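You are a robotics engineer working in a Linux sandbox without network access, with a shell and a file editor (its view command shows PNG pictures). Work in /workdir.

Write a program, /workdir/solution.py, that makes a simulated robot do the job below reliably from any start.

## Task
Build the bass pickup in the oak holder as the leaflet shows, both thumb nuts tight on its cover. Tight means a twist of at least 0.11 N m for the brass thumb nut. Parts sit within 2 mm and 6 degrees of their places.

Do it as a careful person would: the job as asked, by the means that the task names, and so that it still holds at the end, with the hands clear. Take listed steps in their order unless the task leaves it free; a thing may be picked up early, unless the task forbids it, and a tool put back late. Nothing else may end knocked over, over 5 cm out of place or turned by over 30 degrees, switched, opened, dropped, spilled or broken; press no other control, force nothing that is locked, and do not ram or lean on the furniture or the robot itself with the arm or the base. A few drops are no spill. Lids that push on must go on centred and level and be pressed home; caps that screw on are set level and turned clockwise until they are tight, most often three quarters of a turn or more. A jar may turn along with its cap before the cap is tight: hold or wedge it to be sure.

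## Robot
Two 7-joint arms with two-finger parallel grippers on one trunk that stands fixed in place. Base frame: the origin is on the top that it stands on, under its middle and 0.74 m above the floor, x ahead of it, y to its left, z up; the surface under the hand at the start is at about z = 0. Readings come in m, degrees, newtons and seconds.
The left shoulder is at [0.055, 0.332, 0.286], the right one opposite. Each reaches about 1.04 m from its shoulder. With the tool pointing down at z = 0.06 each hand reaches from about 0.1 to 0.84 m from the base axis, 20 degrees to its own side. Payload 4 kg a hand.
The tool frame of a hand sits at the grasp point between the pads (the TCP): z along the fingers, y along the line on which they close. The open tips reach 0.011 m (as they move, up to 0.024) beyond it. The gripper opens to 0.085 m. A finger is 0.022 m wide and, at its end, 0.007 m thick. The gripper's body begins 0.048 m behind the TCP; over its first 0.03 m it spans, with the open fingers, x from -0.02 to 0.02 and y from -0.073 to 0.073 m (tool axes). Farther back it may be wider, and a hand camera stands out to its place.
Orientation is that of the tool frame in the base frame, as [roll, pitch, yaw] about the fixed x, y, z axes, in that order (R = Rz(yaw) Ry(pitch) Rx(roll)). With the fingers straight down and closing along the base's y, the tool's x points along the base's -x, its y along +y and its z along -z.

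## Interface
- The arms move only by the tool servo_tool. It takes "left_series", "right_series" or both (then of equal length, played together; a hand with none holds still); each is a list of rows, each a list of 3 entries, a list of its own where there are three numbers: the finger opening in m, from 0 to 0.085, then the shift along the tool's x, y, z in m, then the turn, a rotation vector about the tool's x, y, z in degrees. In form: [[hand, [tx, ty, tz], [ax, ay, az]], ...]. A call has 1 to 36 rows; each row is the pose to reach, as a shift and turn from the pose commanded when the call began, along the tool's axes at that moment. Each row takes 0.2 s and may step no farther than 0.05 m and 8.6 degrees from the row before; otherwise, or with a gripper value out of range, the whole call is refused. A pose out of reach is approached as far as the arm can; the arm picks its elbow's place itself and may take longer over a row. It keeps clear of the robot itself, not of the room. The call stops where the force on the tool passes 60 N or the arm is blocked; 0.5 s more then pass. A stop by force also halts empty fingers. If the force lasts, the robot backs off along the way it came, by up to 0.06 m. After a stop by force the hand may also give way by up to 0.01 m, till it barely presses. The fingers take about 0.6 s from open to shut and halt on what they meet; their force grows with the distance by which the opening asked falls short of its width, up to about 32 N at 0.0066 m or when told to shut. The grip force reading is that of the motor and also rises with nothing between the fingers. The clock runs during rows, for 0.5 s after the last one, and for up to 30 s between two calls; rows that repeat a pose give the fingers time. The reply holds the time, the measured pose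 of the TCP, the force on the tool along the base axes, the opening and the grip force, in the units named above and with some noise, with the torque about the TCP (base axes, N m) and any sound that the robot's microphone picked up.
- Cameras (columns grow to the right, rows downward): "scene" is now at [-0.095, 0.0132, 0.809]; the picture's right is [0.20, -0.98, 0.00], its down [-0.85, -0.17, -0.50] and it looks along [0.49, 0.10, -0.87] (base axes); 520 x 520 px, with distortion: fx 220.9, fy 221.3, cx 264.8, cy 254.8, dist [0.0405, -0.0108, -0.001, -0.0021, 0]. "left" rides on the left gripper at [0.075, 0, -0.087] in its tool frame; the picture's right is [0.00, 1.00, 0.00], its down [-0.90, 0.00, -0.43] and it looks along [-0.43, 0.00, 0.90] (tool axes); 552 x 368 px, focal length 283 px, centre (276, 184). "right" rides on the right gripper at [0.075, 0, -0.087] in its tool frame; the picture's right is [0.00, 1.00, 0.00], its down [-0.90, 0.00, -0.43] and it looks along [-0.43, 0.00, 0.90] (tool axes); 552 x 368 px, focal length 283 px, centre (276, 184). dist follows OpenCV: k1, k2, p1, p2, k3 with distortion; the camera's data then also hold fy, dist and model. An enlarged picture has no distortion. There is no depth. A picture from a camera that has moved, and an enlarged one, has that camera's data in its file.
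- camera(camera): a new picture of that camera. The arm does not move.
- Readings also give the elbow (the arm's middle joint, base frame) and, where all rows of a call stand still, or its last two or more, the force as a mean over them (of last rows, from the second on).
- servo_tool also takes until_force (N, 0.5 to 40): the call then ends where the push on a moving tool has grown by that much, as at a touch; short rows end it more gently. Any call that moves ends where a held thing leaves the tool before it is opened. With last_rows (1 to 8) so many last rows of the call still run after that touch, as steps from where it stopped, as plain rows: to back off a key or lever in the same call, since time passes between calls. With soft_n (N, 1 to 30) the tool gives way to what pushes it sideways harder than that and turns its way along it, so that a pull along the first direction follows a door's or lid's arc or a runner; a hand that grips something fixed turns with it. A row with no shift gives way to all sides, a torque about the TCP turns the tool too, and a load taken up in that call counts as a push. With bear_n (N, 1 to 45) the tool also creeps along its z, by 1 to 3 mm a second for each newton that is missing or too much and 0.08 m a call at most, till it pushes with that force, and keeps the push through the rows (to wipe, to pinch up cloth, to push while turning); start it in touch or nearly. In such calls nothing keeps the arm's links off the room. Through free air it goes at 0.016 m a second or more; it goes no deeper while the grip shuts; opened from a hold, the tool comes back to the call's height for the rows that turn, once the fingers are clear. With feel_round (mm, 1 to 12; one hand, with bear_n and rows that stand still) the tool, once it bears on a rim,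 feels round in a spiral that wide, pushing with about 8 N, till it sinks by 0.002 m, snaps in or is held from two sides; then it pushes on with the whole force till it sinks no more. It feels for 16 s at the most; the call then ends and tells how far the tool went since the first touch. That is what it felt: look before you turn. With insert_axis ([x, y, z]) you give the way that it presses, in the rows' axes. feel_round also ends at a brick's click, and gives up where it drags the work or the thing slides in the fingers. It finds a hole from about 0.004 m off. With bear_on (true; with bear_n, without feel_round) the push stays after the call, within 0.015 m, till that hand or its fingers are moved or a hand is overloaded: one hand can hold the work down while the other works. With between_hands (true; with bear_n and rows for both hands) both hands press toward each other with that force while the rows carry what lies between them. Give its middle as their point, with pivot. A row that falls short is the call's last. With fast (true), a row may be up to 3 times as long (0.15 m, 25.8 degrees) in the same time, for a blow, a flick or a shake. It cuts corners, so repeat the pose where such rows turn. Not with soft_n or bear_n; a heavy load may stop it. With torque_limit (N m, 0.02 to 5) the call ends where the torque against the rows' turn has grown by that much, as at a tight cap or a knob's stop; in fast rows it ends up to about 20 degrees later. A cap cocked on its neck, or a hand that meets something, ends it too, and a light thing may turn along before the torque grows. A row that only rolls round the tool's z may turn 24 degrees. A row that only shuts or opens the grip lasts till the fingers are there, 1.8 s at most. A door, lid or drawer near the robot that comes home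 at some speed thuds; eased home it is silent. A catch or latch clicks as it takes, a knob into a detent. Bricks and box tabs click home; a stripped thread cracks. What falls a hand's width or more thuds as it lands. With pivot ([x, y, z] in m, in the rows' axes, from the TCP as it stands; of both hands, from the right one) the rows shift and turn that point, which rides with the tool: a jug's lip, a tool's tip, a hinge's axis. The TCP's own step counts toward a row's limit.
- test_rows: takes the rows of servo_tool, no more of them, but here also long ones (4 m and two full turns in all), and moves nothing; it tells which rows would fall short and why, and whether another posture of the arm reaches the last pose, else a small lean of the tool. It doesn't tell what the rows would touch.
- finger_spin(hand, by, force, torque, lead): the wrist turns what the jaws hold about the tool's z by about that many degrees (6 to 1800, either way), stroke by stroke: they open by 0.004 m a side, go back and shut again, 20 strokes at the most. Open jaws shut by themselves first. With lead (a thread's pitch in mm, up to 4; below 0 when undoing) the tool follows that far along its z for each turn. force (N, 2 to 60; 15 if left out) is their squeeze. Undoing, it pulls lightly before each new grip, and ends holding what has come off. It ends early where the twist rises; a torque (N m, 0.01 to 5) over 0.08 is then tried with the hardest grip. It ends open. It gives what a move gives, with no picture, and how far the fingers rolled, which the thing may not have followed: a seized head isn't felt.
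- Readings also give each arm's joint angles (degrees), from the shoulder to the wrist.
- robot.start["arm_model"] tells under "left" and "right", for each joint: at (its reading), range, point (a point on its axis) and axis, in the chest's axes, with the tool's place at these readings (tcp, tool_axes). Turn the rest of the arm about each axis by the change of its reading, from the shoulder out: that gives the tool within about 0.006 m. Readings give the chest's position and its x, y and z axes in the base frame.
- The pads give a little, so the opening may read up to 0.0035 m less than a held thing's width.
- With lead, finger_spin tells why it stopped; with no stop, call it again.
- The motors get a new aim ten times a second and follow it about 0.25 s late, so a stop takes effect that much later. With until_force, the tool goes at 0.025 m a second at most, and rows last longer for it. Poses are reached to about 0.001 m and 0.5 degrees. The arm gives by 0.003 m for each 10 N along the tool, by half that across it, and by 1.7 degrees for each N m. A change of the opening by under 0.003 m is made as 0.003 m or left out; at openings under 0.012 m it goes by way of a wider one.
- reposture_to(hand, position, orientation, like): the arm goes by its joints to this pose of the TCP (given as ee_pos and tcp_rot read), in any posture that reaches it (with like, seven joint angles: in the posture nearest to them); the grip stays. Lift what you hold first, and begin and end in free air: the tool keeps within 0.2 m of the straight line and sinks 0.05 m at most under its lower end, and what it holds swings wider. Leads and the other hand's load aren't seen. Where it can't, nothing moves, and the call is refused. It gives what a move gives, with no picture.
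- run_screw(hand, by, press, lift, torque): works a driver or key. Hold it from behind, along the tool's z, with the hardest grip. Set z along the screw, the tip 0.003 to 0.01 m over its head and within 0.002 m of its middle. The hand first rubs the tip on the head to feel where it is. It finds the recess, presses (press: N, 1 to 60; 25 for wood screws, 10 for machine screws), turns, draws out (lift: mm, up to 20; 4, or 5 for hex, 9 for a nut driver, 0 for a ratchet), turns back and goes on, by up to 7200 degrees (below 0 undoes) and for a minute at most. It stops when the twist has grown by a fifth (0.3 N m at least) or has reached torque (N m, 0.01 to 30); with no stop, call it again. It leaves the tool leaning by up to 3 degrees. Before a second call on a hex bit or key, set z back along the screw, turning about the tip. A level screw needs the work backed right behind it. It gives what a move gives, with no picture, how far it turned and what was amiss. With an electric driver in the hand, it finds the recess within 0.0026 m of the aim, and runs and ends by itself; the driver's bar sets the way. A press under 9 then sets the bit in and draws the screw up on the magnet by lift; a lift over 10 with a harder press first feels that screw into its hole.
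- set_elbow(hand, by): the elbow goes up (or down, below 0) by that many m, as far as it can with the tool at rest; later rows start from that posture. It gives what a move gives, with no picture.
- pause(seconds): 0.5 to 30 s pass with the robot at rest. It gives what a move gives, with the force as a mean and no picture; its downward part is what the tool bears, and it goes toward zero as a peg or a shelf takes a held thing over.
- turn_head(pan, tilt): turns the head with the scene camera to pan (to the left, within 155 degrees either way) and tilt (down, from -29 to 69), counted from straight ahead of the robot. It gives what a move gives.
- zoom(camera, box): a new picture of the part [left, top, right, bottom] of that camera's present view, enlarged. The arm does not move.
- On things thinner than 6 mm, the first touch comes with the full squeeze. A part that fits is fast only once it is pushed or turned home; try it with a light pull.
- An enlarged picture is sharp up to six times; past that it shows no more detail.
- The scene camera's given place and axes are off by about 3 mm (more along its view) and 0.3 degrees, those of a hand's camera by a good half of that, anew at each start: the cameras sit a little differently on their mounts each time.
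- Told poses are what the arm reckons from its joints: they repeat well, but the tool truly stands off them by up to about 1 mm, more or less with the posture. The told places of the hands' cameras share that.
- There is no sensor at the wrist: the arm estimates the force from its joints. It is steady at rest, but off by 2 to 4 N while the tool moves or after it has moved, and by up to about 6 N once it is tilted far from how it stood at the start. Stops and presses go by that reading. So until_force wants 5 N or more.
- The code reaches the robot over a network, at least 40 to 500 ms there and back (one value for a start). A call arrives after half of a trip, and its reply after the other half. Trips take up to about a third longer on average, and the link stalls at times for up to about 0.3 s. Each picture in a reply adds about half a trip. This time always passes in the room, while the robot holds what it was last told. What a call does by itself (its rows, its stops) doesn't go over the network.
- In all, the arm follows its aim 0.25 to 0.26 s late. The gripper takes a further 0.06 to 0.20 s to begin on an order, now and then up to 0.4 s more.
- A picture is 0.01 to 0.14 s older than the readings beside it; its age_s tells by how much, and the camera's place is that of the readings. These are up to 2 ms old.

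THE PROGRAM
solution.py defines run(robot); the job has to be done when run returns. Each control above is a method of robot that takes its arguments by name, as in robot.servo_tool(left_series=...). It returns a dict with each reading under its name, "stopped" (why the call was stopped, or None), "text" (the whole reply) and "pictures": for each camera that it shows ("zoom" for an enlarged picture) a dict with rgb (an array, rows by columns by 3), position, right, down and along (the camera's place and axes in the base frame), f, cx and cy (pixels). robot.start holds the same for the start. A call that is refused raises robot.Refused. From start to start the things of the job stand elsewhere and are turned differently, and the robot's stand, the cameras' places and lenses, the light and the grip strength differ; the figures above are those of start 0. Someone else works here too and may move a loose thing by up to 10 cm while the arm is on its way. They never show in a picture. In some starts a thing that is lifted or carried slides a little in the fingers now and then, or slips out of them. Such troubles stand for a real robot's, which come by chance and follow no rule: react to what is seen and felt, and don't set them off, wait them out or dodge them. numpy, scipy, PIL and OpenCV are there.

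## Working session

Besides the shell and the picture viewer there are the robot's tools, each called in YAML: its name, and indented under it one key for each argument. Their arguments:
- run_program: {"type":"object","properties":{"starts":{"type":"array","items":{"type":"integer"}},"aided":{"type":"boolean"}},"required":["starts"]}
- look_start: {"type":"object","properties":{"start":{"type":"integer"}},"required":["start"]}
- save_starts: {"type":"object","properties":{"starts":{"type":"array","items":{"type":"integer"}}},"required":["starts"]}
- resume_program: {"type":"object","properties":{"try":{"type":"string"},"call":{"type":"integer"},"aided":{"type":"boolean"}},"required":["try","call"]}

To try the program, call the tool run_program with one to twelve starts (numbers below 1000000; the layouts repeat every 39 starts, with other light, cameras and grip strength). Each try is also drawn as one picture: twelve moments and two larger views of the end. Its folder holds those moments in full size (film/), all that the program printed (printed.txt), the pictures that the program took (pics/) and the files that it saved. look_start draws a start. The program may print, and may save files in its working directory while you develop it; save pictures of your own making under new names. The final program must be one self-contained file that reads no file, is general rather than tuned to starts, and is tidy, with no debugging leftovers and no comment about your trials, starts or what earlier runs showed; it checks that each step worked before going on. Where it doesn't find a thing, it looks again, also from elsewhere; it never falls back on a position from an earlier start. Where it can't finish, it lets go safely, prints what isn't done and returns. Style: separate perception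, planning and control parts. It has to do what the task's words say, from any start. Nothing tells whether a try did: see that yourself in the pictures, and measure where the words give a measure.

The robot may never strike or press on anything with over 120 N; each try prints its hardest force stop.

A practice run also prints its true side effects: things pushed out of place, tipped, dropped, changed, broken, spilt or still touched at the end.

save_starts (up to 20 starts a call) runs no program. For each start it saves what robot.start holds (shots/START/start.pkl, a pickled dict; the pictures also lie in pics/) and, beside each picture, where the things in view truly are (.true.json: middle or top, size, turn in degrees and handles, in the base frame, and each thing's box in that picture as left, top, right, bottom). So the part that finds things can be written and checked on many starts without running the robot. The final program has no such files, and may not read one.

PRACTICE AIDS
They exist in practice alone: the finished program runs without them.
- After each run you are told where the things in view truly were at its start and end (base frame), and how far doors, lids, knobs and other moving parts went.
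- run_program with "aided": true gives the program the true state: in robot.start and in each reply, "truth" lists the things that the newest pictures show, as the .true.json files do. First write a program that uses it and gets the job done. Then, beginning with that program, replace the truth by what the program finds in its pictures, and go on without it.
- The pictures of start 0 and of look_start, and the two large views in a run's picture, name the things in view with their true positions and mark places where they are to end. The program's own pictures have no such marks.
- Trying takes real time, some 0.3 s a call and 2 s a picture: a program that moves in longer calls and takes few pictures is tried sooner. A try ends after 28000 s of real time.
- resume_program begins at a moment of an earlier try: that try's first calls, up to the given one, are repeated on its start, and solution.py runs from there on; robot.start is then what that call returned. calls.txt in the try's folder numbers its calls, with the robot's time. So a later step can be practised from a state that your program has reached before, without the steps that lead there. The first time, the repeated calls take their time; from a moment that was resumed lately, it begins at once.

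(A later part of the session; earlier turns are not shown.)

```bash
cd /workdir && cat src/60_job.py src/50_control.py
```

```text
# ======================================================================================
# The job
# ======================================================================================

TIGHT = 0.15  # newton metres from which a nut counts as tight; the task asks for 0.11 at least
FIRM = 0.22  # newton metres for the last stroke on a nut; a weak grip slides before that
PITCH = 0.7  # of the studs' thread
STROKES = 36  # twice as many as a nut needs
ATTEMPTS = 80  # steps for each part
PATIENCE = 12  # how often the same setback is borne for one part
MISHAPS = (Setback, ValueError, cv2.error)  # a measurement that breaks down on a poor picture is a setback too


class Job:
    def __init__(self, robot):
        self.rig = Rig(robot)
        self.planner = Planner(self.rig.arms)
        self.arm = self.rig.arms[0]  # the one at work; the other waits at rest
        self.bench = None
        self.tight = set()  # the seats of the nuts that were felt to be tight
        self.unseen = None  # where a part has left the hand and has not been looked at since

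    @property
    def arms(self):
        return [self.arm, self.planner.other(self.arm)]

    # Getting about

    def check_grip(self):
        arm = self.arm
        if arm.held and not arm.grips(arm.held):
            lost, arm.held = arm.held.moved(arm.tool), None
            self.unseen = lost.middle * [1, 1, 0] + [0, 0, 20]
            raise Setback(f'the {lost.shape.name} has slipped out of the fingers')

    def rise(self, slant=(0, 0)):
        """Takes the hand up out of the clutter; an empty one then opens wide, to clear its view."""
        arm = self.arm
        missing = HOVER - hand_height(arm.aim, arm.gap, arm.held)
        if missing > 5:
            self.rig.move(arm, raised(arm.aim, missing, slant), stride=10)
        self.check_grip()
        if not arm.held and arm.asked_gap < WIDE_OPEN:
            self.rig.set_fingers(arm, WIDE_OPEN)

    def travel(self, arm, q):
        if arm is not self.arm:
            self.travel(self.arm, REST)
            self.arm = arm
        for _ in range(4):
            if abs(arm.q - q).max() < 1:
                return
            for posture in self.planner.route(arm, q, arm.held) or ():
                self.rig.hop(arm, posture)
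                self.check_grip()
                if abs(arm.q - posture).max() > 12:
                    break
            else:
                if norm(arm.tool[:3, 3] - arm.kinematics.forward(q)[:3, 3]) < 5:
                    return
        raise Setback(f'the {arm.name} arm has no way to its next place')

    def over(self, move):
        """Whether the arm is near enough to the top of a move to go on without changing its posture."""
        arm = self.arm
        top = move.above(arm.tool[2, 3] - move.tool[2, 3])
        return (move.arm is arm and abs(move.q - arm.q).max() < 25
                and apart(arm.tool, top) < 15 and angle_between(arm.tool, top) < 8)

    def line_up(self, move):
        self.rig.move(self.arm, move.above(self.arm.aim[2, 3] - move.tool[2, 3]), stride=8)

    # Looking

    def get_ready(self):
        """Takes both arms out of the way and finds how their cameras sit."""
        for arm in self.rig.arms[::-1]:
            self.arm = arm
            self.travel(arm, REST)
            for gap in (WIDE_OPEN, 70, 55):
                self.rig.set_fingers(arm, gap)
                camera, support = locate_camera(self.rig.finger_view(arm), arm.gap)
                if support > SURE:
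                    arm.camera = camera
                    break
            else:
                raise Setback(f'the {arm.name} camera does not show the fingers')
            self.rise()

    def find_holder(self):
        for ys in ((-100, 750), (-100, 350), (100, 550), (300, 750), (-500, 0), (-750, -300)):
            seen = find(self.rig.overlook(grid((150, 470), ys)), HOLDER, lambda points: abs(points[:, 0] - 330) < 220)
            for holder in sorted(seen, key=lambda thing: -thing.support):
                holder = settle(self.rig.overlook(holder.corners(30)), holder, 6, 3)
                if holder.support > SURE:
                    return holder
        raise Setback('the holder is not to be seen')

    def survey(self):
        """Maps the work place from the head, then puts the map right by close looks."""
        bench = self.bench = self.planner.bench = Bench(self.find_holder())
        hidden = [thing for thing in (bench.leaflet, bench.pole_block)
                  if not locate(self.rig.overlook(thing.corners(50)), thing)]
        for x, y, _ in grid((-200, 0, 200), (-240, 0, 240)):
            bench.observe(self.rig.overlook(apply(bench.axes, grid((x - 135, x + 135), (y - 150, y + 150), (0, 20)))))
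        views = (self.look_at(bench.frame[:3, 3], distance) for distance in (250, 210, 300))
        if not any(bench.register(view, reach=16) for view in views):
            raise Setback('the holder cannot be measured')
        bench.follow()
        for thing in hidden:
            with contextlib.suppress(Setback):
                locate(self.look_from(thing.middle, 280, thing.corners(50)), thing)

    def look_from(self, point, distance, points, **directions):
        move = self.planner.viewpoint(point, distance, self.arms, **directions)
        if not move:
            raise Setback('a place is out of sight of the hands')
        self.travel(move.arm, move.q)
        return self.rig.look(self.arm, points)

    def look_at(self, point, distance=250):
        return self.look_from(point, distance, point + grid((-110, 110), (-110, 110)))

    def search(self, seat):
        """The loose parts for a seat that have given the least trouble. If none is known, or only such as
        have given much, the hand looks for others, in the likeliest places first."""
        bench = self.bench
        for looks in range(7):
            things = [thing for thing in bench.loose if thing.shape is seat.shape]
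            least = min(map(bench.troubles, things), default=None)
            if things and (least < 3 or looks > 1):
                return [thing for thing in things if bench.troubles(thing) == least]
            with contextlib.suppress(Setback):
                bench.observe(self.look_at(bench.likeliest()))
        self.unseen = bench.target(seat)[:3, 3]  # it may be in its seat after all
        raise Setback(f'no {seat.shape.name} is to be found')

    # Handling

    def next_part(self, seat):
        """The part to go for, and the move if it has one; it may be a neighbour that is in the way."""
        planner, things = self.planner, self.bench.strays or self.search(seat)
        thing, move = planner.fetching(things, seat, self.arms)
        if not move:
            neighbours = [other for thing in things for other in planner.neighbours(thing)]
            thing, move = planner.fetching(neighbours, None, self.arms)
        return thing or random.choice(things), move

    def approach(self, thing, move, seat):
        """Goes to a part, and gives the move for it once a close look has borne it out."""
        for visit in range(3):
            if not move:
                break
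            before = replace(thing)
            self.travel(move.arm, move.q)
            self.bench.observe(self.rig.look(self.arm, thing.corners(35)))
            if thing not in self.bench.loose:
                if move.sweeps:  # it may just be hard to make out, and a sweep that finds nothing does no harm
                    return move
                raise Setback(f'the {thing.shape.name} has gone from its place')
            adapted = self.planner.adapted(move, before, thing)
            _, move = self.planner.fetching([thing], seat, self.arms)
            if move and self.over(move):
                return move
            if adapted and (visit or not move):
                return adapted
        raise Setback(f'the {thing.shape.name} cannot be got at')

    def pick(self, thing, move):
        arm, rig = self.arm, self.rig
        arm.asked_gap = move.gap
        self.line_up(move)
        if rig.lower(arm, move.tool) < 2:
            rig.set_fingers(arm, 0)
            if arm.grips(move.held):
                self.bench.loose.remove(thing)
                arm.held = move.held
            else:
                rig.set_fingers(arm, max(move.gap, arm.gap + RELEASE))
        self.rise(move.slant)
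        if not arm.held:
            raise Setback(f'the fingers did not get hold of the {thing.shape.name}')

    def drag(self, thing, move):
        """Moves a part over the bench with the shut fingertips on its top or behind it."""
        arm, rig = self.arm, self.rig
        self.bench.failures.append(thing.middle)
        arm.asked_gap = 0.0
        self.line_up(move)
        self.unseen = thing.middle + move.stroke / 2
        if rig.lower(arm, raised(move.tool, -move.sink), force=8, stride=3) < move.sink + 3:
            if not move.sweeps:
                rig.move(arm, raised(arm.aim, -2))
            rig.move(arm, shift(*move.stroke) @ arm.aim, stride=2, until_force=TOUCH if move.sweeps else 24)
            thing.pose = shift(*(arm.tool - move.tool)[:2, 3]) @ thing.pose

    def fetch(self, seat):
        """Picks up a part, or draws it into the open; if that fails, its place is looked at afresh."""
        thing, move = self.next_part(seat)
        try:
            move = self.approach(thing, move, seat)
            (self.pick if move.stroke is None else self.drag)(thing, move)
        except Setback:
            self.bench.forget(thing)
            self.unseen = thing.middle
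            raise

    def let_go(self, gap):
        self.rig.set_fingers(self.arm, gap)
        thing, self.arm.held = self.arm.held.moved(self.arm.tool), None
        return thing

    def set_down(self):
        """Leaves the held part on a free spot, to be taken afresh."""
        arm, bench = self.arm, self.bench
        move = self.planner.setting_down(arm) or self.planner.straight_down(arm)
        self.travel(arm, move.q)
        height = self.rig.lower(arm, raised(move.tool, -2))
        self.check_grip()
        if height > 7:
            bench.doubt[norm(bench.cells - arm.held.moved(move.tool).middle) < 50] = 1
            raise Setback(f'the spot for the {arm.held.shape.name} is taken')
        thing = self.let_go(move.gap)
        if thing.shape.round or thing.lean < 30:
            bench.loose.append(thing.moved(shift(z=-thing.bottom)))
        else:
            self.unseen = thing.middle
            self.rig.move(arm, arm.aim @ shift(z=-35), stride=5)  # it leans on a finger until that is drawn back

    def aim(self, seat):
        """Measures the held part and the pickup in one picture; tells whether the part showed as it should."""
        arm, bench = self.arm, self.bench
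        seated = Thing(seat.shape, bench.target(seat))
        view = self.rig.look(arm, np.vstack([seated.corners(25), arm.held.moved(arm.tool).corners(5)]))
        arm.held = measure_held(view, arm.tool, arm.held)
        blockers = arm.held.moved(arm.tool).solids
        view.usable &= view.beside(blockers)
        if bench.register(view, blockers) and seat.host.host:
            bench.remeasure(view, seat.host)
        return arm.held.support > 0.25

    def bring(self, seat):
        """Takes the held part to above its seat; gives the move into it, or None if this grip has none."""
        arm = self.arm
        for visit in range(4):
            move = self.planner.best(arm, self.planner.placings(arm.held, seat))
            if not move or visit and self.over(move):
                return move
            self.travel(arm, move.q)
            if not self.aim(seat):
                break
        return None

    def insert(self, seat, move):
        """Lowers the held part into its seat, gently; tells whether it went all the way."""
        arm, rig, planner = self.arm, self.rig, self.planner
        self.line_up(move)
        for nudge in ((0, 0), (0, 0), (1, 0), (-1, 0), (0, 0.7), (0, -0.7), (2, 0), (-2, 0)):
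            rig.lower(arm, raised(planner.seating(arm.held, seat, arm.tool), seat.entry + 4), stride=8)
            self.check_grip()
            if not self.aim(seat) or not planner.placings(arm.held, seat):
                break
            goal = planner.seating(arm.held, seat, arm.tool) @ shift(*nudge)
            rig.move(arm, rig.trimmed(arm, raised(goal, seat.entry + 3)))
            stop = planner.release_height(goal, seat)
            for _ in range(2):
                height = stop - 1 + rig.lower(arm, rig.trimmed(arm, raised(goal, stop - 1)), force=6, stride=1)
                self.check_grip()
                if height < stop + seat.slack:
                    return True
                if height > seat.entry - 2:
                    break
            rig.move(arm, raised(arm.aim, max(3, seat.entry + 4 - height)), stride=3)
        return False

    def tighten(self, seat, loosen=0):
        """Screws down the nut on a stud, after some strokes the other way, until it is tight in two strokes running."""
        move = self.planner.screwing(seat, self.arms)
        if not move:
            raise Setback(f'the {seat.name} cannot be got at')
        self.travel(move.arm, move.q)
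        arm, rig, bench = self.arm, self.rig, self.bench
        bench.register(rig.look(arm, Thing(NUT, bench.target(seat)).corners(25)))
        self.unseen = bench.target(seat)[:3, 3]
        move.tool[:3, 3] = self.planner.seating(NUT_GRIP, seat, move.tool)[:3, 3]
        arm.asked_gap, stops = move.gap, 0
        self.line_up(move)
        if rig.lower(arm, move.tool) > 3:
            raise Setback(f'the fingers did not get round the {seat.name}')
        for stroke in [-STROKE] * loosen + [STROKE] * STROKES:
            rig.move(arm, move.tool @ turn(z=-stroke / 2))
            stop = rig.spin(arm, stroke, TIGHT if stops < 2 else FIRM, PITCH)
            if stops == 2:
                return self.tight.add(seat)
            if arm.gap < NUT.width or 'nothing' in stop or 'blocked' in stop:
                break
            stops = stops + 1 if stroke > 0 and 'torque asked' in stop else 0
        raise Setback(f'the {seat.name} did not get tight')

    def place(self, seat):
        """Puts the held part into its seat, or sets it down where it is easier to take or out of the way."""
        move = self.bring(seat)
        if not move:
            return self.set_down()
        self.unseen = self.bench.target(seat)[:3, 3]
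        if not self.insert(seat, move):
            self.rise()
            return self.set_down()
        self.let_go(move.gap)
        if seat.shape is NUT:
            self.rise()
            self.tighten(seat)

    def confirm(self, seat):
        """A part counts as seated only once it is seen to be. A long one needs a view from the side for that."""
        bench = self.bench
        part = Thing(seat.shape, bench.target(seat))
        for swerve in (None, 20) if seat.shape.round else (0, 25):
            if swerve is None:
                view = self.rig.look(self.arm, part.corners(25))
            else:
                azimuths = heading(bench.frame) + swerve + np.array([90, -90])
                view = self.look_from(part.middle, 190, part.corners(15), azimuths=azimuths, slants=(-38, 35, -28))
            bench.register(view, part.solids)
            seen, seated = bench.inspect(view, seat)
            if seated:
                return bench.accept(view, seat)
        seat.pose = None
        if seat.shape is NUT and seen.support > SURE:
            self.tight.discard(seat)
            seat.pose = inverse(bench.frame) @ seen.pose
        elif seat in self.tight:
            bench.accept(view, seat)
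        elif seen.support > SURE and not seat.shape.round and possible(seen, bench.built):
            bench.loose.append(seen)

    def review(self, seat):
        """Looks where a part has left the hand: it may be in its seat, on the pickup or on the bench."""
        bench, point = self.bench, self.unseen
        if norm(point - bench.target(seat)[:3, 3]) < 70:
            self.confirm(seat)
        self.unseen = None
        if seat.pose is None:
            bench.suspect(point)
            bench.observe(self.look_at(point, 210))

    def attempt(self, seat):
        self.rise()
        if self.arm.held:
            self.place(seat)
        elif self.unseen is not None:
            self.review(seat)
        elif seat.pose is None:
            self.fetch(seat)
        else:
            self.tighten(seat, loosen=2)

    def done(self, seat):
        return self.unseen is None and seat.pose is not None and (seat.shape is not NUT or seat in self.tight)

    def build(self):
        for seat in self.bench.seats[1:]:
            setbacks = Counter()
            for _ in range(ATTEMPTS):
                try:
                    self.attempt(seat)
                except MISHAPS as setback:
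                    setbacks[str(setback)] += 1
                if self.done(seat) or PATIENCE in setbacks.values():
                    break
            if not self.done(seat):
                trouble = max(setbacks, key=setbacks.get, default='it does not sit right')
                raise Setback(f'the {seat.name} could not be put in: {trouble}')

    def finish(self):
        """Lets go safely and takes the hand away."""
        arm = self.arm
        with contextlib.suppress(*MISHAPS):
            if arm.held:
                self.rise()
                self.set_down()
        with contextlib.suppress(Setback):
            if arm.held:
                move = self.planner.straight_down(arm)
                self.rig.lower(arm, move.tool)
                self.let_go(move.gap)
            if self.bench:
                self.rise()
            self.travel(arm, REST)

    def undone(self):
        seats = self.bench.seats if self.bench else leaflet_steps()
        return [seat.name for seat in seats if seat.pose is None or seat.shape is NUT and seat not in self.tight]


def run(robot):
    job = Job(robot)
    try:
        job.get_ready()
        job.survey()
        job.build()
    except MISHAPS as reason:
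        print(f'Giving up: {reason}.')
    job.finish()
    undone = job.undone()
    print(f'Not done: {", ".join(undone)}.' if undone else 'The pickup is built and both thumb nuts are tight.')
# ======================================================================================
# Control: the calls to the robot
# ======================================================================================

TOUCH = 7.0  # newtons at which a guarded move ends


class Setback(Exception):
    """A step did not work out; the message tells which."""


class Rig:
    def __init__(self, robot):
        self.robot, start = robot, robot.start
        chest = shift(*np.multiply(start['chest position'], 1000))
        chest[:3, :3] = np.transpose(start['chest axes'])
        self.arms = [Arm(name, start['arm_model'][name], chest) for name in ('right', 'left')]
        self.lenses = start['pictures']
        self.read(start)
        for arm in self.arms:
            arm.aim = arm.tool

    def read(self, reply):
        for arm in self.arms:
            arm.q = np.array(reply[f'{arm.name}_joint angles'], float)
            arm.gap = 1000 * reply[f'{arm.name}_finger_gap']
            arm.tool = shift(*np.multiply(reply[f'{arm.name}_ee_pos'], 1000))
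            arm.tool[:3, :3] = Rotation.from_euler('xyz', reply[f'{arm.name}_tcp_rot'], degrees=True).as_matrix()

    def call(self, control, **arguments):
        try:
            return getattr(self.robot, control)(**arguments)
        except self.robot.Refused as refusal:
            raise Setback(f'{control} was refused: {refusal}') from None

    def act(self, arm, goal, control, **arguments):
        """Makes a call that moves an arm toward a goal, and keeps track of the pose that it is told to hold."""
        reply = self.call(control, **arguments)
        self.read(reply)
        arrived = goal is not None and not reply['stopped'] and norm(arm.tool[:3, 3] - goal[:3, 3]) < 4
        arm.aim = goal if arrived else arm.tool
        return reply

    def hop(self, arm, q):
        """Goes to a posture by the joints; if that is refused, the servo takes the tool along the same path."""
        goal = arm.kinematics.forward(q)
        angles = Rotation.from_matrix(goal[:3, :3]).as_euler('xyz', degrees=True)
        try:
            stopped = self.act(arm, goal, 'reposture_to', hand=arm.name, position=(goal[:3, 3] / 1000).tolist(),
                               orientation=angles.tolist(), like=q.tolist())['stopped']
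        except Setback:
            path = np.linspace(arm.q, q, int(abs(q - arm.q).max() / 15) + 2)[1:]
            stopped = any(self.move(arm, pose) for pose in arm.kinematics.forward(path))
        if stopped:
            raise Setback(f'the {arm.name} arm was stopped on its way')

    def move(self, arm, goal, stride=15.0, wait=0, **options):
        """Moves the tool along a straight line; tells whether it was stopped on the way."""
        way = inverse(arm.aim) @ goal
        offset, twist = way[:3, 3], rotation_vector(way)
        count = int(min(36 - wait, max(norm(offset) / stride, norm(twist) / 6) + 1))
        rows = [[arm.asked_gap / 1000, (share * offset / 1000).tolist(), (share * twist).tolist()]
                for share in np.arange(1, count + 1) / count]
        options[f'{arm.name}_series'] = rows + rows[-1:] * wait
        return bool(self.act(arm, goal, 'servo_tool', **options)['stopped'])

    def lower(self, arm, goal, force=TOUCH, stride=4.0):
        """Moves until the goal or a touch; gives the height above the goal at which the tool ends."""
        self.move(arm, goal, stride, until_force=force)
        return arm.tool[2, 3] - goal[2, 3]

    @staticmethod
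    def trimmed(arm, goal):
        """The goal, offset by the level distance by which the tool now lags behind its aim."""
        return shift(*(arm.aim - arm.tool)[:2, 3].clip(-1.5, 1.5)) @ goal

    def set_fingers(self, arm, gap):
        arm.asked_gap = float(min(gap, WIDE_OPEN))
        self.move(arm, arm.aim, wait=1)

    def spin(self, arm, angle, torque, pitch):
        """Grips a nut, turns it and lets it go; gives the reason if the turn ended early."""
        reply = self.act(arm, None, 'finger_spin', hand=arm.name, by=angle, force=15, torque=torque,
                         lead=pitch if angle > 0 else -pitch)
        return reply['stopped'] or ''

    def zoom(self, camera, pose, points):
        """An enlarged picture that takes in the points."""
        lens = self.lenses[camera]
        size = np.array(lens['rgb'].shape[1::-1], float)
        local = apply(inverse(pose), points)
        uv = ([lens['cx'], lens['cy']] + lens['f'] * local[:, :2] / np.maximum(local[:, 2:], 1)).clip(0, size)
        half = size / 2 * np.clip((np.ptp(uv, axis=0) / size).max() + 0.02, 1 / 6, 1)
        centre = ((uv.min(0) + uv.max(0)) / 2).clip(half, size - half)
        return self.call('zoom', camera=camera, box=np.r_[centre - half, centre + half].tolist())['pictures']['zoom']

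    def overlook(self, points):
        """A view of the points from the head."""
        picture = self.zoom('scene', camera_pose(self.lenses['scene']), points)
        return self.masked(View(picture, camera_pose(picture)))

    def look(self, arm, points):
        """A view of the points from a hand; the place of its camera also gives that of the tool."""
        picture = self.zoom(arm.name, arm.tool @ arm.camera, points)
        arm.tool = camera_pose(picture) @ inverse(CAMERA_MOUNT)
        return self.masked(View(picture, arm.tool @ arm.camera))

    def finger_view(self, arm):
        """A view of the hand's own fingers, in the tool frame."""
        points = np.vstack([pad.corners() for pad in finger_pads(arm.gap + 16)])
        return View(self.zoom(arm.name, CAMERA_MOUNT, points), CAMERA_MOUNT)

    def masked(self, view):
        for arm in self.arms:
            hand = hand_balls(arm.gap)
            centres, radii = arm.balls(arm.q, hand)
            centres[-len(hand):] = apply(arm.tool, hand[:, :3])
            view.mask_balls(centres, np.where(radii > 35, 1.2 * radii, radii))
            if norm(arm.tool[:3, 3] - view.eye) < 150:
                view.usable &= view.beside([pad.moved(arm.tool) for pad in finger_pads(arm.gap)])
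        return view
```

```bash
cd /workdir && cat src/41_planner.py | head -c 29000
```

```text
# ======================================================================================
# Planning: grasps, places and viewpoints
# ======================================================================================

CLUTTER_TOP = 60.0  # nothing in the work area is taller than this
HOVER = 72.0  # the height of the lowest point of the hand and its load between moves
GRIP_HEIGHT = {PLATE: 0.0, MAGNET: 1.6, COIL: 7.5, POLE: 9.0, COVER: 9.0, NUT: 4.0}  # fingertips over the underside
CARRY_WEIGHTS = np.array([1, 1, 1, 1, 0.7, 0.7, 0.3])  # how much each joint counts in the length of a carry
NUT_GRIP = Thing(NUT, shift(z=finger_reach(NUT.width) + GRIP_HEIGHT[NUT]) @ DOWN)
STROKE = 140.0  # how far the hand rolls at a time on a nut; a longer stroke would swing the elbow out
RELEASE = 4.0  # how much wider than a part the fingers open to let it go


@dataclass
class Move:
    """A tool pose to which an arm comes down, from the posture q, with its fingers so far apart."""
    tool: np.ndarray
    gap: float
    cost: float
    held: Thing = None  # the part in the tool frame, when the fingers are shut
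    laden: bool = False  # whether the hand comes with the part or for it
    hover: float = HOVER
    stroke: np.ndarray = None  # the shift by which the shut fingers then draw or push a part over the bench
    sink: float = 0.0  # how much lower they may have to go first, to bear on it
    slant: tuple = (0, 0)  # how far the way up from there runs level for each millimetre that it rises
    arm: Arm = None
    q: np.ndarray = None

    @property
    def sweeps(self):
        return self.stroke is not None and not self.sink

    def above(self, height):
        return raised(self.tool, height, self.slant)


def wrapped(gap, held=None):
    """The balls round the hand and what it holds."""
    if held is None:
        return hand_balls(gap)
    corners = held.corners()
    return np.vstack([hand_balls(gap), np.c_[np.vstack([corners, (corners[:4] + corners[4:]) / 2]), np.zeros(12)]])


def lowest(tool, balls):
    return (apply(tool, balls[:, :3])[:, 2] - balls[:, 3]).min()


def hand_height(tool, gap, held):
    """The height of the lowest point of the hand and its load, be the fingers nearly shut or wide open."""
    return min(lowest(tool, wrapped(min(gap, 30), held)), lowest(tool, hand_balls(WIDE_OPEN)))


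def hand_room(tools, gaps, solids, heights=(0, 6, 14, 26, 44), axial=False):
    """The least distance between the hand and the solids on the way to each of the tool poses,
    which runs straight down or along the tool's axis."""
    tools, gaps = np.array(tools), np.broadcast_to(gaps, len(tools))
    near = [solids[i] for i in np.flatnonzero(distances(tools[:, :3, 3], solids).min(0) < 230)]
    room = np.full(len(tools), 99.0)
    for gap in np.unique(gaps) if near else ():
        balls, chosen = hand_balls(gap), tools[gaps == gap]
        centres = balls[:, :3] @ chosen[:, :3, :3].swapaxes(1, 2) + chosen[:, None, :3, 3]
        back = -chosen[:, None, :3, 2] if axial else np.array([0, 0, 1])
        room[gaps == gap] = np.min([(distances(centres + height * back, near).min(2) - 1.1 * balls[:, 3]).min(1)
                                    for height in heights], 0)
    return room


def grasp_pose(thing, tip, tilt, skew=0.0):
    """The tool pose that has the fingertips at a point, and the thing as it is held once the pads have squared it up.
    They close along its y axis, unless it is on its edge."""
    azimuth = heading(thing.pose) if thing.on_edge else heading(thing.pose @ turn(z=90)) - 90
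    square = shift(*tip) @ turn(z=azimuth) @ DOWN
    to_tool = turn(y=tilt) @ shift(z=-finger_reach(thing.breadth))
    held = thing.moved(inverse(square @ to_tool))
    if thing.shape is POLE and held.pose[2, 2] > 0:  # either end may be its top
        held.pose = held.pose @ shift(z=thing.shape.height) @ turn(y=180)
    return square @ turn(z=skew) @ to_tool, held


def lying_grasps(thing, awkward):
    """Grasps of a round thing on its side. The hand leans so far toward its top that it can then stand the thing up,
    with the pads and the camera just clear of the bench. The awkward ones only get it out of a tight place."""
    shape = thing.shape
    level = thing.pose @ turn(z=np.degrees(np.arctan2(thing.pose[2, 1], thing.pose[2, 0])))
    ways = [(0, offset, -1.5) for offset in about(8, 4)] if awkward else []
    for tilt in (0, -25, 25) if awkward else (52, -38):
        sine, cosine = abs(turn(y=tilt)[0, [2, 0]])
        offset = 0 if awkward else np.sign(tilt) * (shape.height / 2 + 0.3 - 11 * cosine)
        ways.append((tilt, offset, 0.7 + 11 * sine - shape.width / 2))
    for frame, (tilt, offset, height) in itertools.product((level, level @ turn(z=180)), ways):
        tip = thing.middle + offset * np.cross(frame[:3, 1], (0, 0, 1)) + [0, 0, height]
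        tool, held = grasp_pose(Thing(shape, frame), tip, tilt)
        if awkward or held.pose[2, 2] < 0:
            yield awkward * (abs(offset) / 4 + height + 4), shape.width, tool, held
    if awkward:
        yield from crosswise_grasps(Thing(shape, level))


def crosswise_grasps(thing):
    """Grasps of a round thing on its side from any direction, with the lowest part of the pads on the ground.
    They take it by its ends or its corners, and the deeper it lies between the pads the better."""
    outline = thing.outline()
    for azimuth, tilt, offset in itertools.product(range(0, 360, 10), (0, -12, 12, -25, 25, -45, 45), about(8, 4)):
        sine, cosine = np.sin(np.radians(tilt)), np.cos(np.radians(tilt))
        depth = (thing.shape.width / 2 + offset * sine - 11 * abs(sine)) / cosine
        if depth > -2.5:
            tool = shift(*thing.middle) @ turn(z=azimuth) @ DOWN @ turn(y=tilt)
            tool = tool @ shift(x=offset, z=depth - finger_reach(thing.breadth))
            span = np.ptp(outline @ tool[:3, 1]).round()
            cost = 8 + abs(tilt) / 15 + span / 3 + abs(offset) / 4 + 2 * max(0, 3 - depth)
            yield cost, span, tool, thing.moved(inverse(tool))


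def standing_grasps(thing, awkward):
    """Grasps of a thing on its underside or its edge. The awkward ones take a round thing with the edges of the pads,
    and a long one with the pads at an angle to its sides. One on its head is taken so that it can be turned over."""
    shape = thing.shape
    tall = shape.width if thing.on_edge else shape.height
    overturn = thing.upside_down and not awkward
    if shape.round:
        ways = itertools.product(range(0, 360, 15), (-6, 6) if awkward else [4 * overturn], [0])
    elif overturn:
        ways = itertools.product((0, 180), (-40, -32), [0])
    elif shape is COVER and thing.on_edge:  # it is hollow but for its ends
        ways = itertools.product((0, 180), (-52, 52), [0])
    else:
        ways = itertools.product((0, 180), about(0.38 * min(shape.length, 104), 13 if awkward else 8),
                                 (-40, -20, 20, 40) if awkward else [0])
    tilts = [-42] if overturn else [0, -10, 10, -20, 20, -30, 30, -42, 42]
    for (spin, offset, skew), tilt in itertools.product(ways, tilts):
        frame = thing.pose @ turn(z=spin)
        height = max(GRIP_HEIGHT[shape], 11 * np.sin(np.radians(abs(tilt))), thing.on_edge * min(tall - 10, 22))
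        tip = thing.middle + offset * frame[:3, 0] + [0, 0, height - tall / 2]
        span = thing.breadth / np.cos(np.radians(skew)) + 22 * np.tan(np.radians(abs(skew)))
        bite = tall - height + offset * frame[2, 2] * np.tan(np.radians(tilt))  # how much of its axis the pads cover
        if not shape.round or bite > 4.5 + 2 * thing.upside_down:
            cost = abs(tilt) / 5 + abs(offset) / 8 + abs(skew) / 5
            yield cost, span, *grasp_pose(Thing(shape, frame), tip, tilt, skew)


def low_grasps(thing, others):
    """Grasps of a small upright thing by a hand that nearly lies down. It gets in beside its own arm's foot,
    and the farther it keeps from that the better."""
    tip, gap = thing.middle + [0, 0, 10.5 - thing.shape.height / 2], thing.breadth + 5
    for azimuth, swerve in itertools.product(range(360), (0, -12, 12)):
        tool, held = grasp_pose(Thing(thing.shape, thing.pose @ turn(z=azimuth)), tip, 57)
        cost = 18 + max(0, 100 - distances(apply(tool, [0, 0, -100]), ARM_FEET).min()) / 2 + abs(swerve) / 40
        move = Move(tool, gap, cost, held, slant=tuple(turn(z=swerve)[:2, :2] @ -tool[:2, 2]))
        path = [move.above(height) for height in (0, 4, 8, 14, 26, 44)]
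        if hand_room(path, gap, others + thing.solids, [0]).min() > 0.3:
            yield move


def fingertip_poses(azimuths):
    """Poses of the hand, upright or leaning, with the lowest edge of its shut fingertips at the origin; and costs."""
    tips = grid((-11, 11), (-7, 7), [finger_reach(0)])
    leans = [(0, 0), *itertools.product((20, 35, 48), (0, 90, 180, 270))]
    for azimuth, (tilt, spin) in itertools.product(azimuths, leans):
        tool = turn(z=azimuth) @ DOWN @ turn(y=tilt) @ turn(z=spin)
        heights = apply(tool, tips)[:, 2]
        yield tool @ shift(*-tips[heights < heights.min() + 0.1].mean(0)), (tilt + spin % 180 / 3) / 10


def presses(thing, others):
    """Moves that set the shut fingertips on the top of a thing."""
    top = max(solid.corners()[:, 2].max() for solid in thing.solids if min(solid.half[:2]) > 3)
    sink = 4 + thing.askew * (thing.top - thing.bottom) / 2
    ways = itertools.product(about(0.42 * thing.shape.length, 18), fingertip_poses(range(0, 360, 15)))
    moves = [Move(shift(*(thing.middle + offset * thing.pose[:3, 0])[:2], top) @ tool, 0, cost + abs(offset) / 10,
                  sink=sink) for offset, (tool, cost) in ways]
    tools = [move.tool for move in moves]
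    rooms = np.minimum(hand_room(tools, 0, others), hand_room(tools, 0, thing.solids, [2]))
    return [move for move, room in zip(moves, rooms) if room > 0]


def rightings(plate, others):
    """Moves that bring the shut fingers beside the raised edge of a plate on its studs, and strokes to roll it."""
    outward = unit(plate.pose[:3, 2] * [1, 1, 0])
    edge = apply(plate.pose, [0, np.sign(plate.pose[2, 1]) * PLATE.width / 2, 0])
    tips = [edge + 22 * outward + offset * plate.pose[:3, 0] for offset in about(24, 24)]
    tools = [shift(*tip) @ turn(z=azimuth) @ DOWN @ shift(z=-finger_reach(0))
             for tip in tips for azimuth in range(0, 360, 30)]
    rooms = hand_room([raised(tool, -26) for tool in tools], 0, others + plate.solids)
    sink = 4 + (plate.top - plate.bottom) / 2
    return [Move(tool, 0, 0, sink=sink) for tool, room in zip(tools, rooms) if room > 0], [[0, 0, 28] - 75 * outward]


def sweeps(thing, stroke, others):
    """Moves that bring the shut fingers down behind a small thing, to push it ahead of them by a stroke.
    The deeper they would cut through it if it stayed, the surer they are to take it along."""
    frame = shift(*thing.middle[:2]) @ turn(z=np.degrees(np.arctan2(stroke[1], stroke[0])))
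    starts, way = grid([-24], about(16, 4), (1.5, 4.5, 7)), stroke + 10 * unit(stroke)
    tools, costs = map(np.array, zip(*((frame @ shift(*start) @ tool, cost + norm(start[1:] / [4, 2]))
                                       for tool, cost in fingertip_poses(range(0, 360, 90)) for start in starts)))
    cuts = -np.min([hand_room(shift(*step * unit(way)) @ tools, 0, thing.solids, [0]) for step in (17, 21, 27)], 0)
    able = (cuts > 2) & (hand_room(tools, 0, thing.solids, (0, 6, 14)) > 2)
    for step in np.linspace(0, way, 12):
        if able.any():
            able[able] = hand_room(shift(*step) @ tools[able], 0, others, [0] if step.any() else (0, 14, 44)) > 0.5
    return [Move(tools[k], 0, costs[k] - cuts[k], stroke=way) for k in np.flatnonzero(able)]


class Planner:
    def __init__(self, arms):
        self.arms = arms
        self.bench = None

    def other(self, arm):
        return self.arms[1 - self.arms.index(arm)]

    def fixtures(self, arm):
        if self.bench:
            return self.bench.fixtures
        centres, radii = arm.balls(arm.q, hand_balls(arm.gap))  # the bench has not been seen yet
        left = max(440, (centres[:, 1] + radii).max() + 10)
        return HEAD_POST + ROOM + [layer(100), block((-FAR, FAR), (left, FAR), (-FAR, FAR))] + [
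            block((x, FAR), (-FAR, FAR), (-FAR, top)) for x, top in ((130, 210), (470, 290), (640, FAR))]

    def route(self, arm, q, held):
        """Postures that take an arm to q with what it holds, or None. At work, the other arm is always at rest."""
        other = self.other(arm)
        balls = wrapped(held.breadth, held) if held else wrapped(WIDE_OPEN)
        solids = self.fixtures(arm) + [layer(CLUTTER_TOP)]
        return Space(arm, balls, solids, other, REST if self.bench else other.q, bool(held)).route(arm.q, q)

    def low_space(self, arm, move):
        """The space of an arm whose fingers are down among the parts."""
        balls, solids = hand_balls(move.gap), self.bench.fixtures + [layer(0)]
        return Space(arm, balls[balls[:, 3] > 12], solids, self.other(arm), REST, tight=any(move.slant))

    def postures(self, arm, move):
        """The postures from which an arm can make a move, and their costs. The other arm is taken to be at rest."""
        above = move.above(max(0, move.hover - hand_height(move.tool, move.gap, move.held)))
        present, reached = arm.kinematics.converge(arm.q[None], above)
        q = np.vstack([arm.kinematics.postures(above), present[reached & (abs(present - arm.q).max() < 20)]])
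        if len(q):
            balls = wrapped(move.held.breadth, move.held) if move.laden else wrapped(WIDE_OPEN)
            space = Space(arm, balls, self.bench.fixtures + [layer(CLUTTER_TOP - 8)], self.other(arm), REST)
            q = q[space.clearance(q) > 0]
        if not len(q):
            return q, np.zeros(0)
        _, room, slack = self.low_space(arm, move).descents(q, above, move.tool)
        costs = (move.cost + np.maximum(0, 25 - room) / 5 + np.maximum(0, 20 - slack) / 5
                 + np.maximum(0, 10 - abs(q[:, [1, 5]])).sum(1) / 8)
        able = (room > 0) & (slack > JOINT_SLACK)
        return q[able], costs[able]

    def options(self, arm, moves, onward=None):
        """The moves that the arm can make, each in its best posture, the more promising ones first.
        With onward, a function that gives the postures and costs of the move to follow, these count too."""
        for move in sorted(moves, key=lambda move: move.cost + angle_between(arm.tool, move.tool) / 90):
            later, later_costs = onward(move) if onward else (arm.q[None], np.zeros(1))
            q, costs = self.postures(arm, move) if len(later) else ([], None)
            if len(q):
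                carry = norm((q[:, None] - later) * CARRY_WEIGHTS)
                if onward or move.laden:
                    costs = costs + np.where(carry < 150, carry / 45 + later_costs, np.inf).min(1)
                costs = costs + norm(q - arm.q) / 90
                if costs.min() < np.inf:
                    yield replace(move, cost=costs.min(), arm=arm, q=q[costs.argmin()])

    def best(self, arm, moves, onward=None):
        """The cheapest of the first few moves that the arm can make."""
        options = sorted(itertools.islice(self.options(arm, moves, onward), 4), key=lambda move: move.cost)
        return next((move for move in options if self.route(arm, move.q, move.held if move.laden else None)), None)

    def surroundings(self, thing):
        """The solids that fingers which go for this thing must not touch.
        Fixtures are drawn with a margin, which is given up as far as the thing lies within it."""
        fixtures = self.bench.fixtures + ARM_FEET
        margins = np.clip(-distances(thing.outline(), fixtures).min(0), 0, 4)
        others = solids_of(other for other in self.bench.things if other is not thing)
        return others + [fixture.shrunk(margin) for fixture, margin in zip(fixtures, margins)]

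    def grasps(self, thing, awkward=False):
        """The grasps of a loose thing that leave room for the hand. For awkward ones it comes in along its fingers."""
        lying = thing.shape.round and thing.lean > 37
        costs, spans, tools, helds = zip(*(lying_grasps if lying else standing_grasps)(thing, awkward))
        others = self.surroundings(thing)
        shut = hand_room(tools, thing.breadth, others, [0])
        gaps = np.minimum(np.add.outer([16, 9, 5], spans), WIDE_OPEN)
        rooms = np.minimum(shut, [hand_room(tools, gap, others + thing.solids, axial=awkward) for gap in gaps])
        penalties = np.where(rooms > 0.3, np.maximum(0, 4 - rooms) * 1.5 + [[0], [1], [3]], np.inf)
        troubles = self.bench.troubles(thing)  # after a grasp has failed, others get their chance
        penalties += 3 * min(troubles, 3) * np.random.default_rng(troubles).random(len(tools))
        slants = [tuple((awkward * tool[:2, 2] / tool[2, 2]).round(3)) for tool in tools]
        moves = [Move(tools[i], gaps[k, i], costs[i] + penalties[k, i], helds[i], slant=slants[i])
                 for i, k in enumerate(penalties.argmin(0)) if penalties[k, i] < np.inf]
        return moves + list(low_grasps(thing, others) if awkward and thing.shape.round and not lying else ())

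    def release_height(self, tool, seat):
        """How far above this tool pose the fingers have to stay to be clear of the pickup."""
        heights = np.arange(0, 16, 0.5)
        solids = solids_of(self.bench.built)
        room = hand_room([raised(tool, height) for height in heights], seat.shape.width + 1, solids, [0])
        return heights[room < -0.5].max(initial=-0.5) + 0.5

    def placings(self, held, seat, spare=0.0):
        """The moves that bring a part, as it is held, to its seat. With spare, they allow for its sliding a little."""
        lean = np.degrees(np.arccos(np.clip(-held.pose[2, 2], -1, 1)))
        if held.shape is not seat.shape or lean > 24 or abs(held.pose[1, 2]) > 0.08:
            return []
        if seat.shape is NUT and (lean > 5 or abs(held.middle[0]) > 2.5):
            return []
        tools = [self.bench.target(seat) @ turn(z=spin) @ inverse(held.pose) for spin in (0, 180)]
        others = solids_of(self.bench.loose + [self.bench.pole_block])
        return [Move(tool, seat.shape.width + RELEASE, lean / 4, held, True) for tool in tools
                if self.release_height(tool, seat) <= seat.drop * (1 - spare)
                and hand_room([tool], seat.shape.width + RELEASE, others)[0] > 0]

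    def seating(self, held, seat, tool):
        """Of the two tool poses that bring a held part to its seat, the one nearer to that given."""
        tools = [self.bench.target(seat) @ turn(z=spin) @ inverse(held.pose) for spin in (0, 180)]
        return min(tools, key=lambda other: angle_between(tool, other))

    def screwing(self, seat, arms):
        """A move that brings open fingers round the nut at a seat, at the middle of a stroke.
        A rolling hand takes the arm toward its smallest joint angles, so it starts from those."""
        nut = self.bench.target(seat)
        moves = [Move(nut @ turn(z=spin) @ inverse(NUT_GRIP.pose), NUT.width + 10, 0) for spin in range(0, 360, 20)]
        options = [replace(move, cost=cost + norm(q) / 10 + 6 * change, arm=arm, q=q) for change, arm in enumerate(arms)
                   for move in moves for q, cost in zip(*self.postures(arm, move))]
        for margin, move in itertools.product((10, 0), sorted(options, key=lambda move: move.cost)):
            if all(self.can_go_on(move, move.tool @ turn(z=side * STROKE / 2), margin) for side in SIDES):
                return move
        return None

    def can_go_on(self, move, end, margin=0.0):
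        """Whether the arm can take the tool from the end of a move straight on to another pose."""
        q = move.arm.kinematics.converge(move.q[None], move.tool, 5)[0]
        _, room, slack = self.low_space(move.arm, move).descents(q, move.tool, end)
        return room[0] > margin and slack[0] > JOINT_SLACK

    def onward(self, arm, seat):
        """A function that gives, for a grasp, the postures in which the arm easily seats the part, and their costs."""
        known = {}

        def postures(grasp):
            key = (grasp.held.pose.round() + 0.0).tobytes()
            if key not in known:
                found = [self.postures(arm, move) for move in self.placings(grasp.held, seat, spare=0.15)]
                q, costs = (np.concatenate(part) for part in zip((np.zeros((0, 7)), []), *found))
                known[key] = q[costs < 7.5], costs[costs < 7.5]
            return known[key]
        return postures

    def choose(self, things, arms, seat=None, awkward=False):
        """The best grasp of any of the things, and that thing; with a seat, one that takes it straight there."""
        grasps = [(thing, self.grasps(thing, awkward)) for thing in things if arms and not self.burden(thing)
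                  and (not seat or thing.shape is seat.shape and not (thing.askew or thing.on_edge))]
        grasps.sort(key=lambda pair: (min((move.cost for move in pair[1]), default=0) // 2,
                                      apart(pair[0].pose, self.bench.frame)))
        choices = []
        for change, arm in enumerate(arms):
            onward = seat and self.onward(arm, seat)
            for thing, moves in grasps:
                move = self.best(arm, moves, onward)
                if move and move.cost < 6:
                    return thing, move
                choices += [(move.cost + 3 * change, thing, move)] if move else []
        return min(choices, key=lambda choice: choice[0])[1:] if choices else None

    def builders(self, arms):
        """The arms that reach the holder with ease."""
        return [arm for arm in arms if 265 < norm(self.bench.frame[:2, 3] - arm.kinematics.shoulder[:2]) < 650]

    def fetching(self, things, seat, arms):
        """The thing to go for next and the move: a grasp that takes it straight to its seat if there is one,
        else any grasp, else a stroke that brings it into the open. Where tries fail, the ways take turns."""
        def after(*counts):
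            return [thing for thing in things if self.bench.troubles(thing) % 4 in counts]

        builders = self.builders(arms)
        return (self.sweeping(after(2), arms)
                or self.dragging([thing for thing in things if thing.on_studs] or after(3), arms)
                or self.choose(things, arms, seat) or self.choose(things, builders)
                or self.choose(things, [arm for arm in arms if arm not in builders])
                or self.sweeping(after(0), arms) or self.choose(things, arms, awkward=True)
                or self.dragging(things, arms) or (None, None))

    def adapted(self, move, before, thing):
        """The move that was planned for a thing, if that is nearly where it was expected and the hand nearly fits."""
        tool = shift(*(thing.middle - before.middle)[:2]) @ move.tool
        others = solids_of(other for other in self.bench.things if other is not thing)
        near = distances(thing.outline(), before.solids).min(1).max() < 3
        return replace(move, tool=tool) if near and hand_room([tool], move.gap, others)[0] > -1.5 else None

    def strokes(self, thing, rolls=False):
        """Shifts that bring a thing into more open ground without running it into anything fixed, the best first.
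        One that rolls from under the fingers is best drawn lengthwise."""
        bench = self.bench
        fixed = solids_of(bench.built + [bench.pole_block]) + bench.fixtures + ARM_FEET
        loose = solids_of(other for other in bench.loose if other is not thing) + [layer(-FAR / 2)]
        outline = np.vstack([thing.outline() + [0, 0, rise] for rise in (0, 2.5)])  # a low step stops it too

        def ease(stroke):
            path = outline + np.linspace(0, stroke, 12)[:, None]
            room = distances(path, fixed).min((1, 2))
            if room[1:].min() < np.clip(room[0] - 1, -0.3, 2) or not bench.within(thing.middle + stroke[None])[0]:
                return -np.inf
            middle = thing.middle + stroke + [0, 0, 50]
            sideways = abs(np.cross(stroke, thing.pose[:3, 2])[2])
            aloft = (distances(path - [0, 0, 4], fixed).min((1, 2)) < 0).mean()
            return (min(distances(middle, bench.fixtures).min(), 120) + min(distances(middle, ARM_FEET).min(), 220)
                    + 4 * min(room[-1], 20) + 3 * min(distances(path[1:], loose).min(), 5)
                    - max(norm(middle - bench.frame[:3, 3]), 200) / 2 - rolls * sideways - 100 * aloft)

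        strokes = [(bench.axes @ turn(z=angle))[:3, 0] * length for angle in range(0, 360, 18) for length in (35, 70)]
        eases = np.array([ease(stroke) for stroke in strokes])
        return [strokes[k] for k in np.argsort(-eases) if eases[k] > ease(np.zeros(3))]

    def sweeping(self, things, arms):
        """A small thing, and a move that pushes it into the open. Its place need be known only roughly for that."""
        for thing in (thing for thing in things if thing.shape.round and thing.bottom < 7):
            others = self.surroundings(thing)
            moves = [replace(move, cost=move.cost + rank / 5) for rank, stroke in enumerate(self.strokes(thing)[:20])
                     for move in sweeps(thing, stroke, others)]
            options = [move for arm in arms for move in itertools.islice(self.options(arm, moves), 12)]
            for move in sorted(options, key=lambda move: move.cost):
                if self.can_go_on(move, shift(*move.stroke) @ move.tool):
                    return thing, move
        return None

    def dragging(self, things, arms):
        """A thing, and a move that presses on its top and draws it into the open, or one that rolls it over."""
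        for thing in itertools.filterfalse(self.burden, things):
            others = self.surroundings(thing)
            if thing.on_studs:
                moves, strokes = rightings(thing, others)
            else:
                moves, strokes = presses(thing, others), self.strokes(thing, thing.shape.round and thing.lean > 45)
            moves = [move for arm in arms for move in itertools.islice(self.options(arm, moves), 20)]
            for stroke, move in itertools.product(strokes, sorted(moves, key=lambda move: move.cost)):
                end = shift(*stroke) @ move.tool
                if self.can_go_on(move, end) and hand_room([end], 0, others) > 0:
                    return thing, replace(move, stroke=stroke)
        return None

    def burden(self, thing):
        """The loose things that rest on this one."""
        return [other for other in self.bench.loose if other is not thing and other.bottom > thing.bottom + 2.5
                and distances(other.middle * [1, 1, 0] + [0, 0, thing.bottom + 2], thing.solids).min() < 1]

    def neighbours(self, thing):
        """The loose things that may be in the way of taking this one, nearest first."""
        gaps = {other: distances(other.corners(), thing.solids).min()
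                for other in self.bench.loose if other is not thing}
        return self.burden(thing) or sorted((other for other in gaps if gaps[other] < 35), key=gaps.get)

    def free_spots(self, arm):
        """Spots on the bench that have room for the held part, well apart, the handiest first."""
        bench, reach = self.bench, arm.held.shape.length / 2
        spots = bench.cells[bench.doubt < 0.3] * [1, 1, 0]
        room = distances(spots + [0, 0, 2], solids_of(bench.things)).min(1) - reach
        open_air = distances(spots + [0, 0, 50], bench.fixtures).min(1)
        spans = np.array([norm(spots[:, :2] - a.kinematics.shoulder[:2]) for a in self.arms])
        builders = [[a in self.builders(self.arms)] for a in self.arms]
        handy = (builders & (spans > 280) & (spans < 660)).any(0) & (spans > 200).all(0)
        costs = (norm(spots - arm.tool[:3, 3]) / 150 + np.maximum(0, 40 - room) / 5 + np.maximum(0, 130 - open_air) / 12
                 + 20 * ~handy + np.maximum(0, abs(spans[self.arms.index(arm)] - 480) - 170) / 25)
        costs += 10 * (norm(spots[:, None] - np.reshape(bench.failures, (-1, 3))) < 60).sum(1)
        costs[(room < 4) | (open_air < reach + 15)] = np.inf
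        while np.isfinite(costs).any():
            spot = spots[costs.argmin()]
            yield spot
            costs[norm(spots - spot) < 45] = np.inf

    def leavings(self, arm, spot, attitude):
        """The moves that leave the held part on a spot and in an attitude, turned about the vertical in any way."""
        held, gap = arm.held, max(arm.held.breadth, arm.gap) + 12
        balls = np.vstack([hand_balls(held.breadth), hand_balls(gap)])
        tools = [shift(*spot) @ turn(z=spin) @ attitude @ inverse(held.pose) for spin in range(0, 360, 30)]
        tools = [raised(tool, max(0, 0.3 - lowest(tool, balls))) for tool in tools
                 if tool
```

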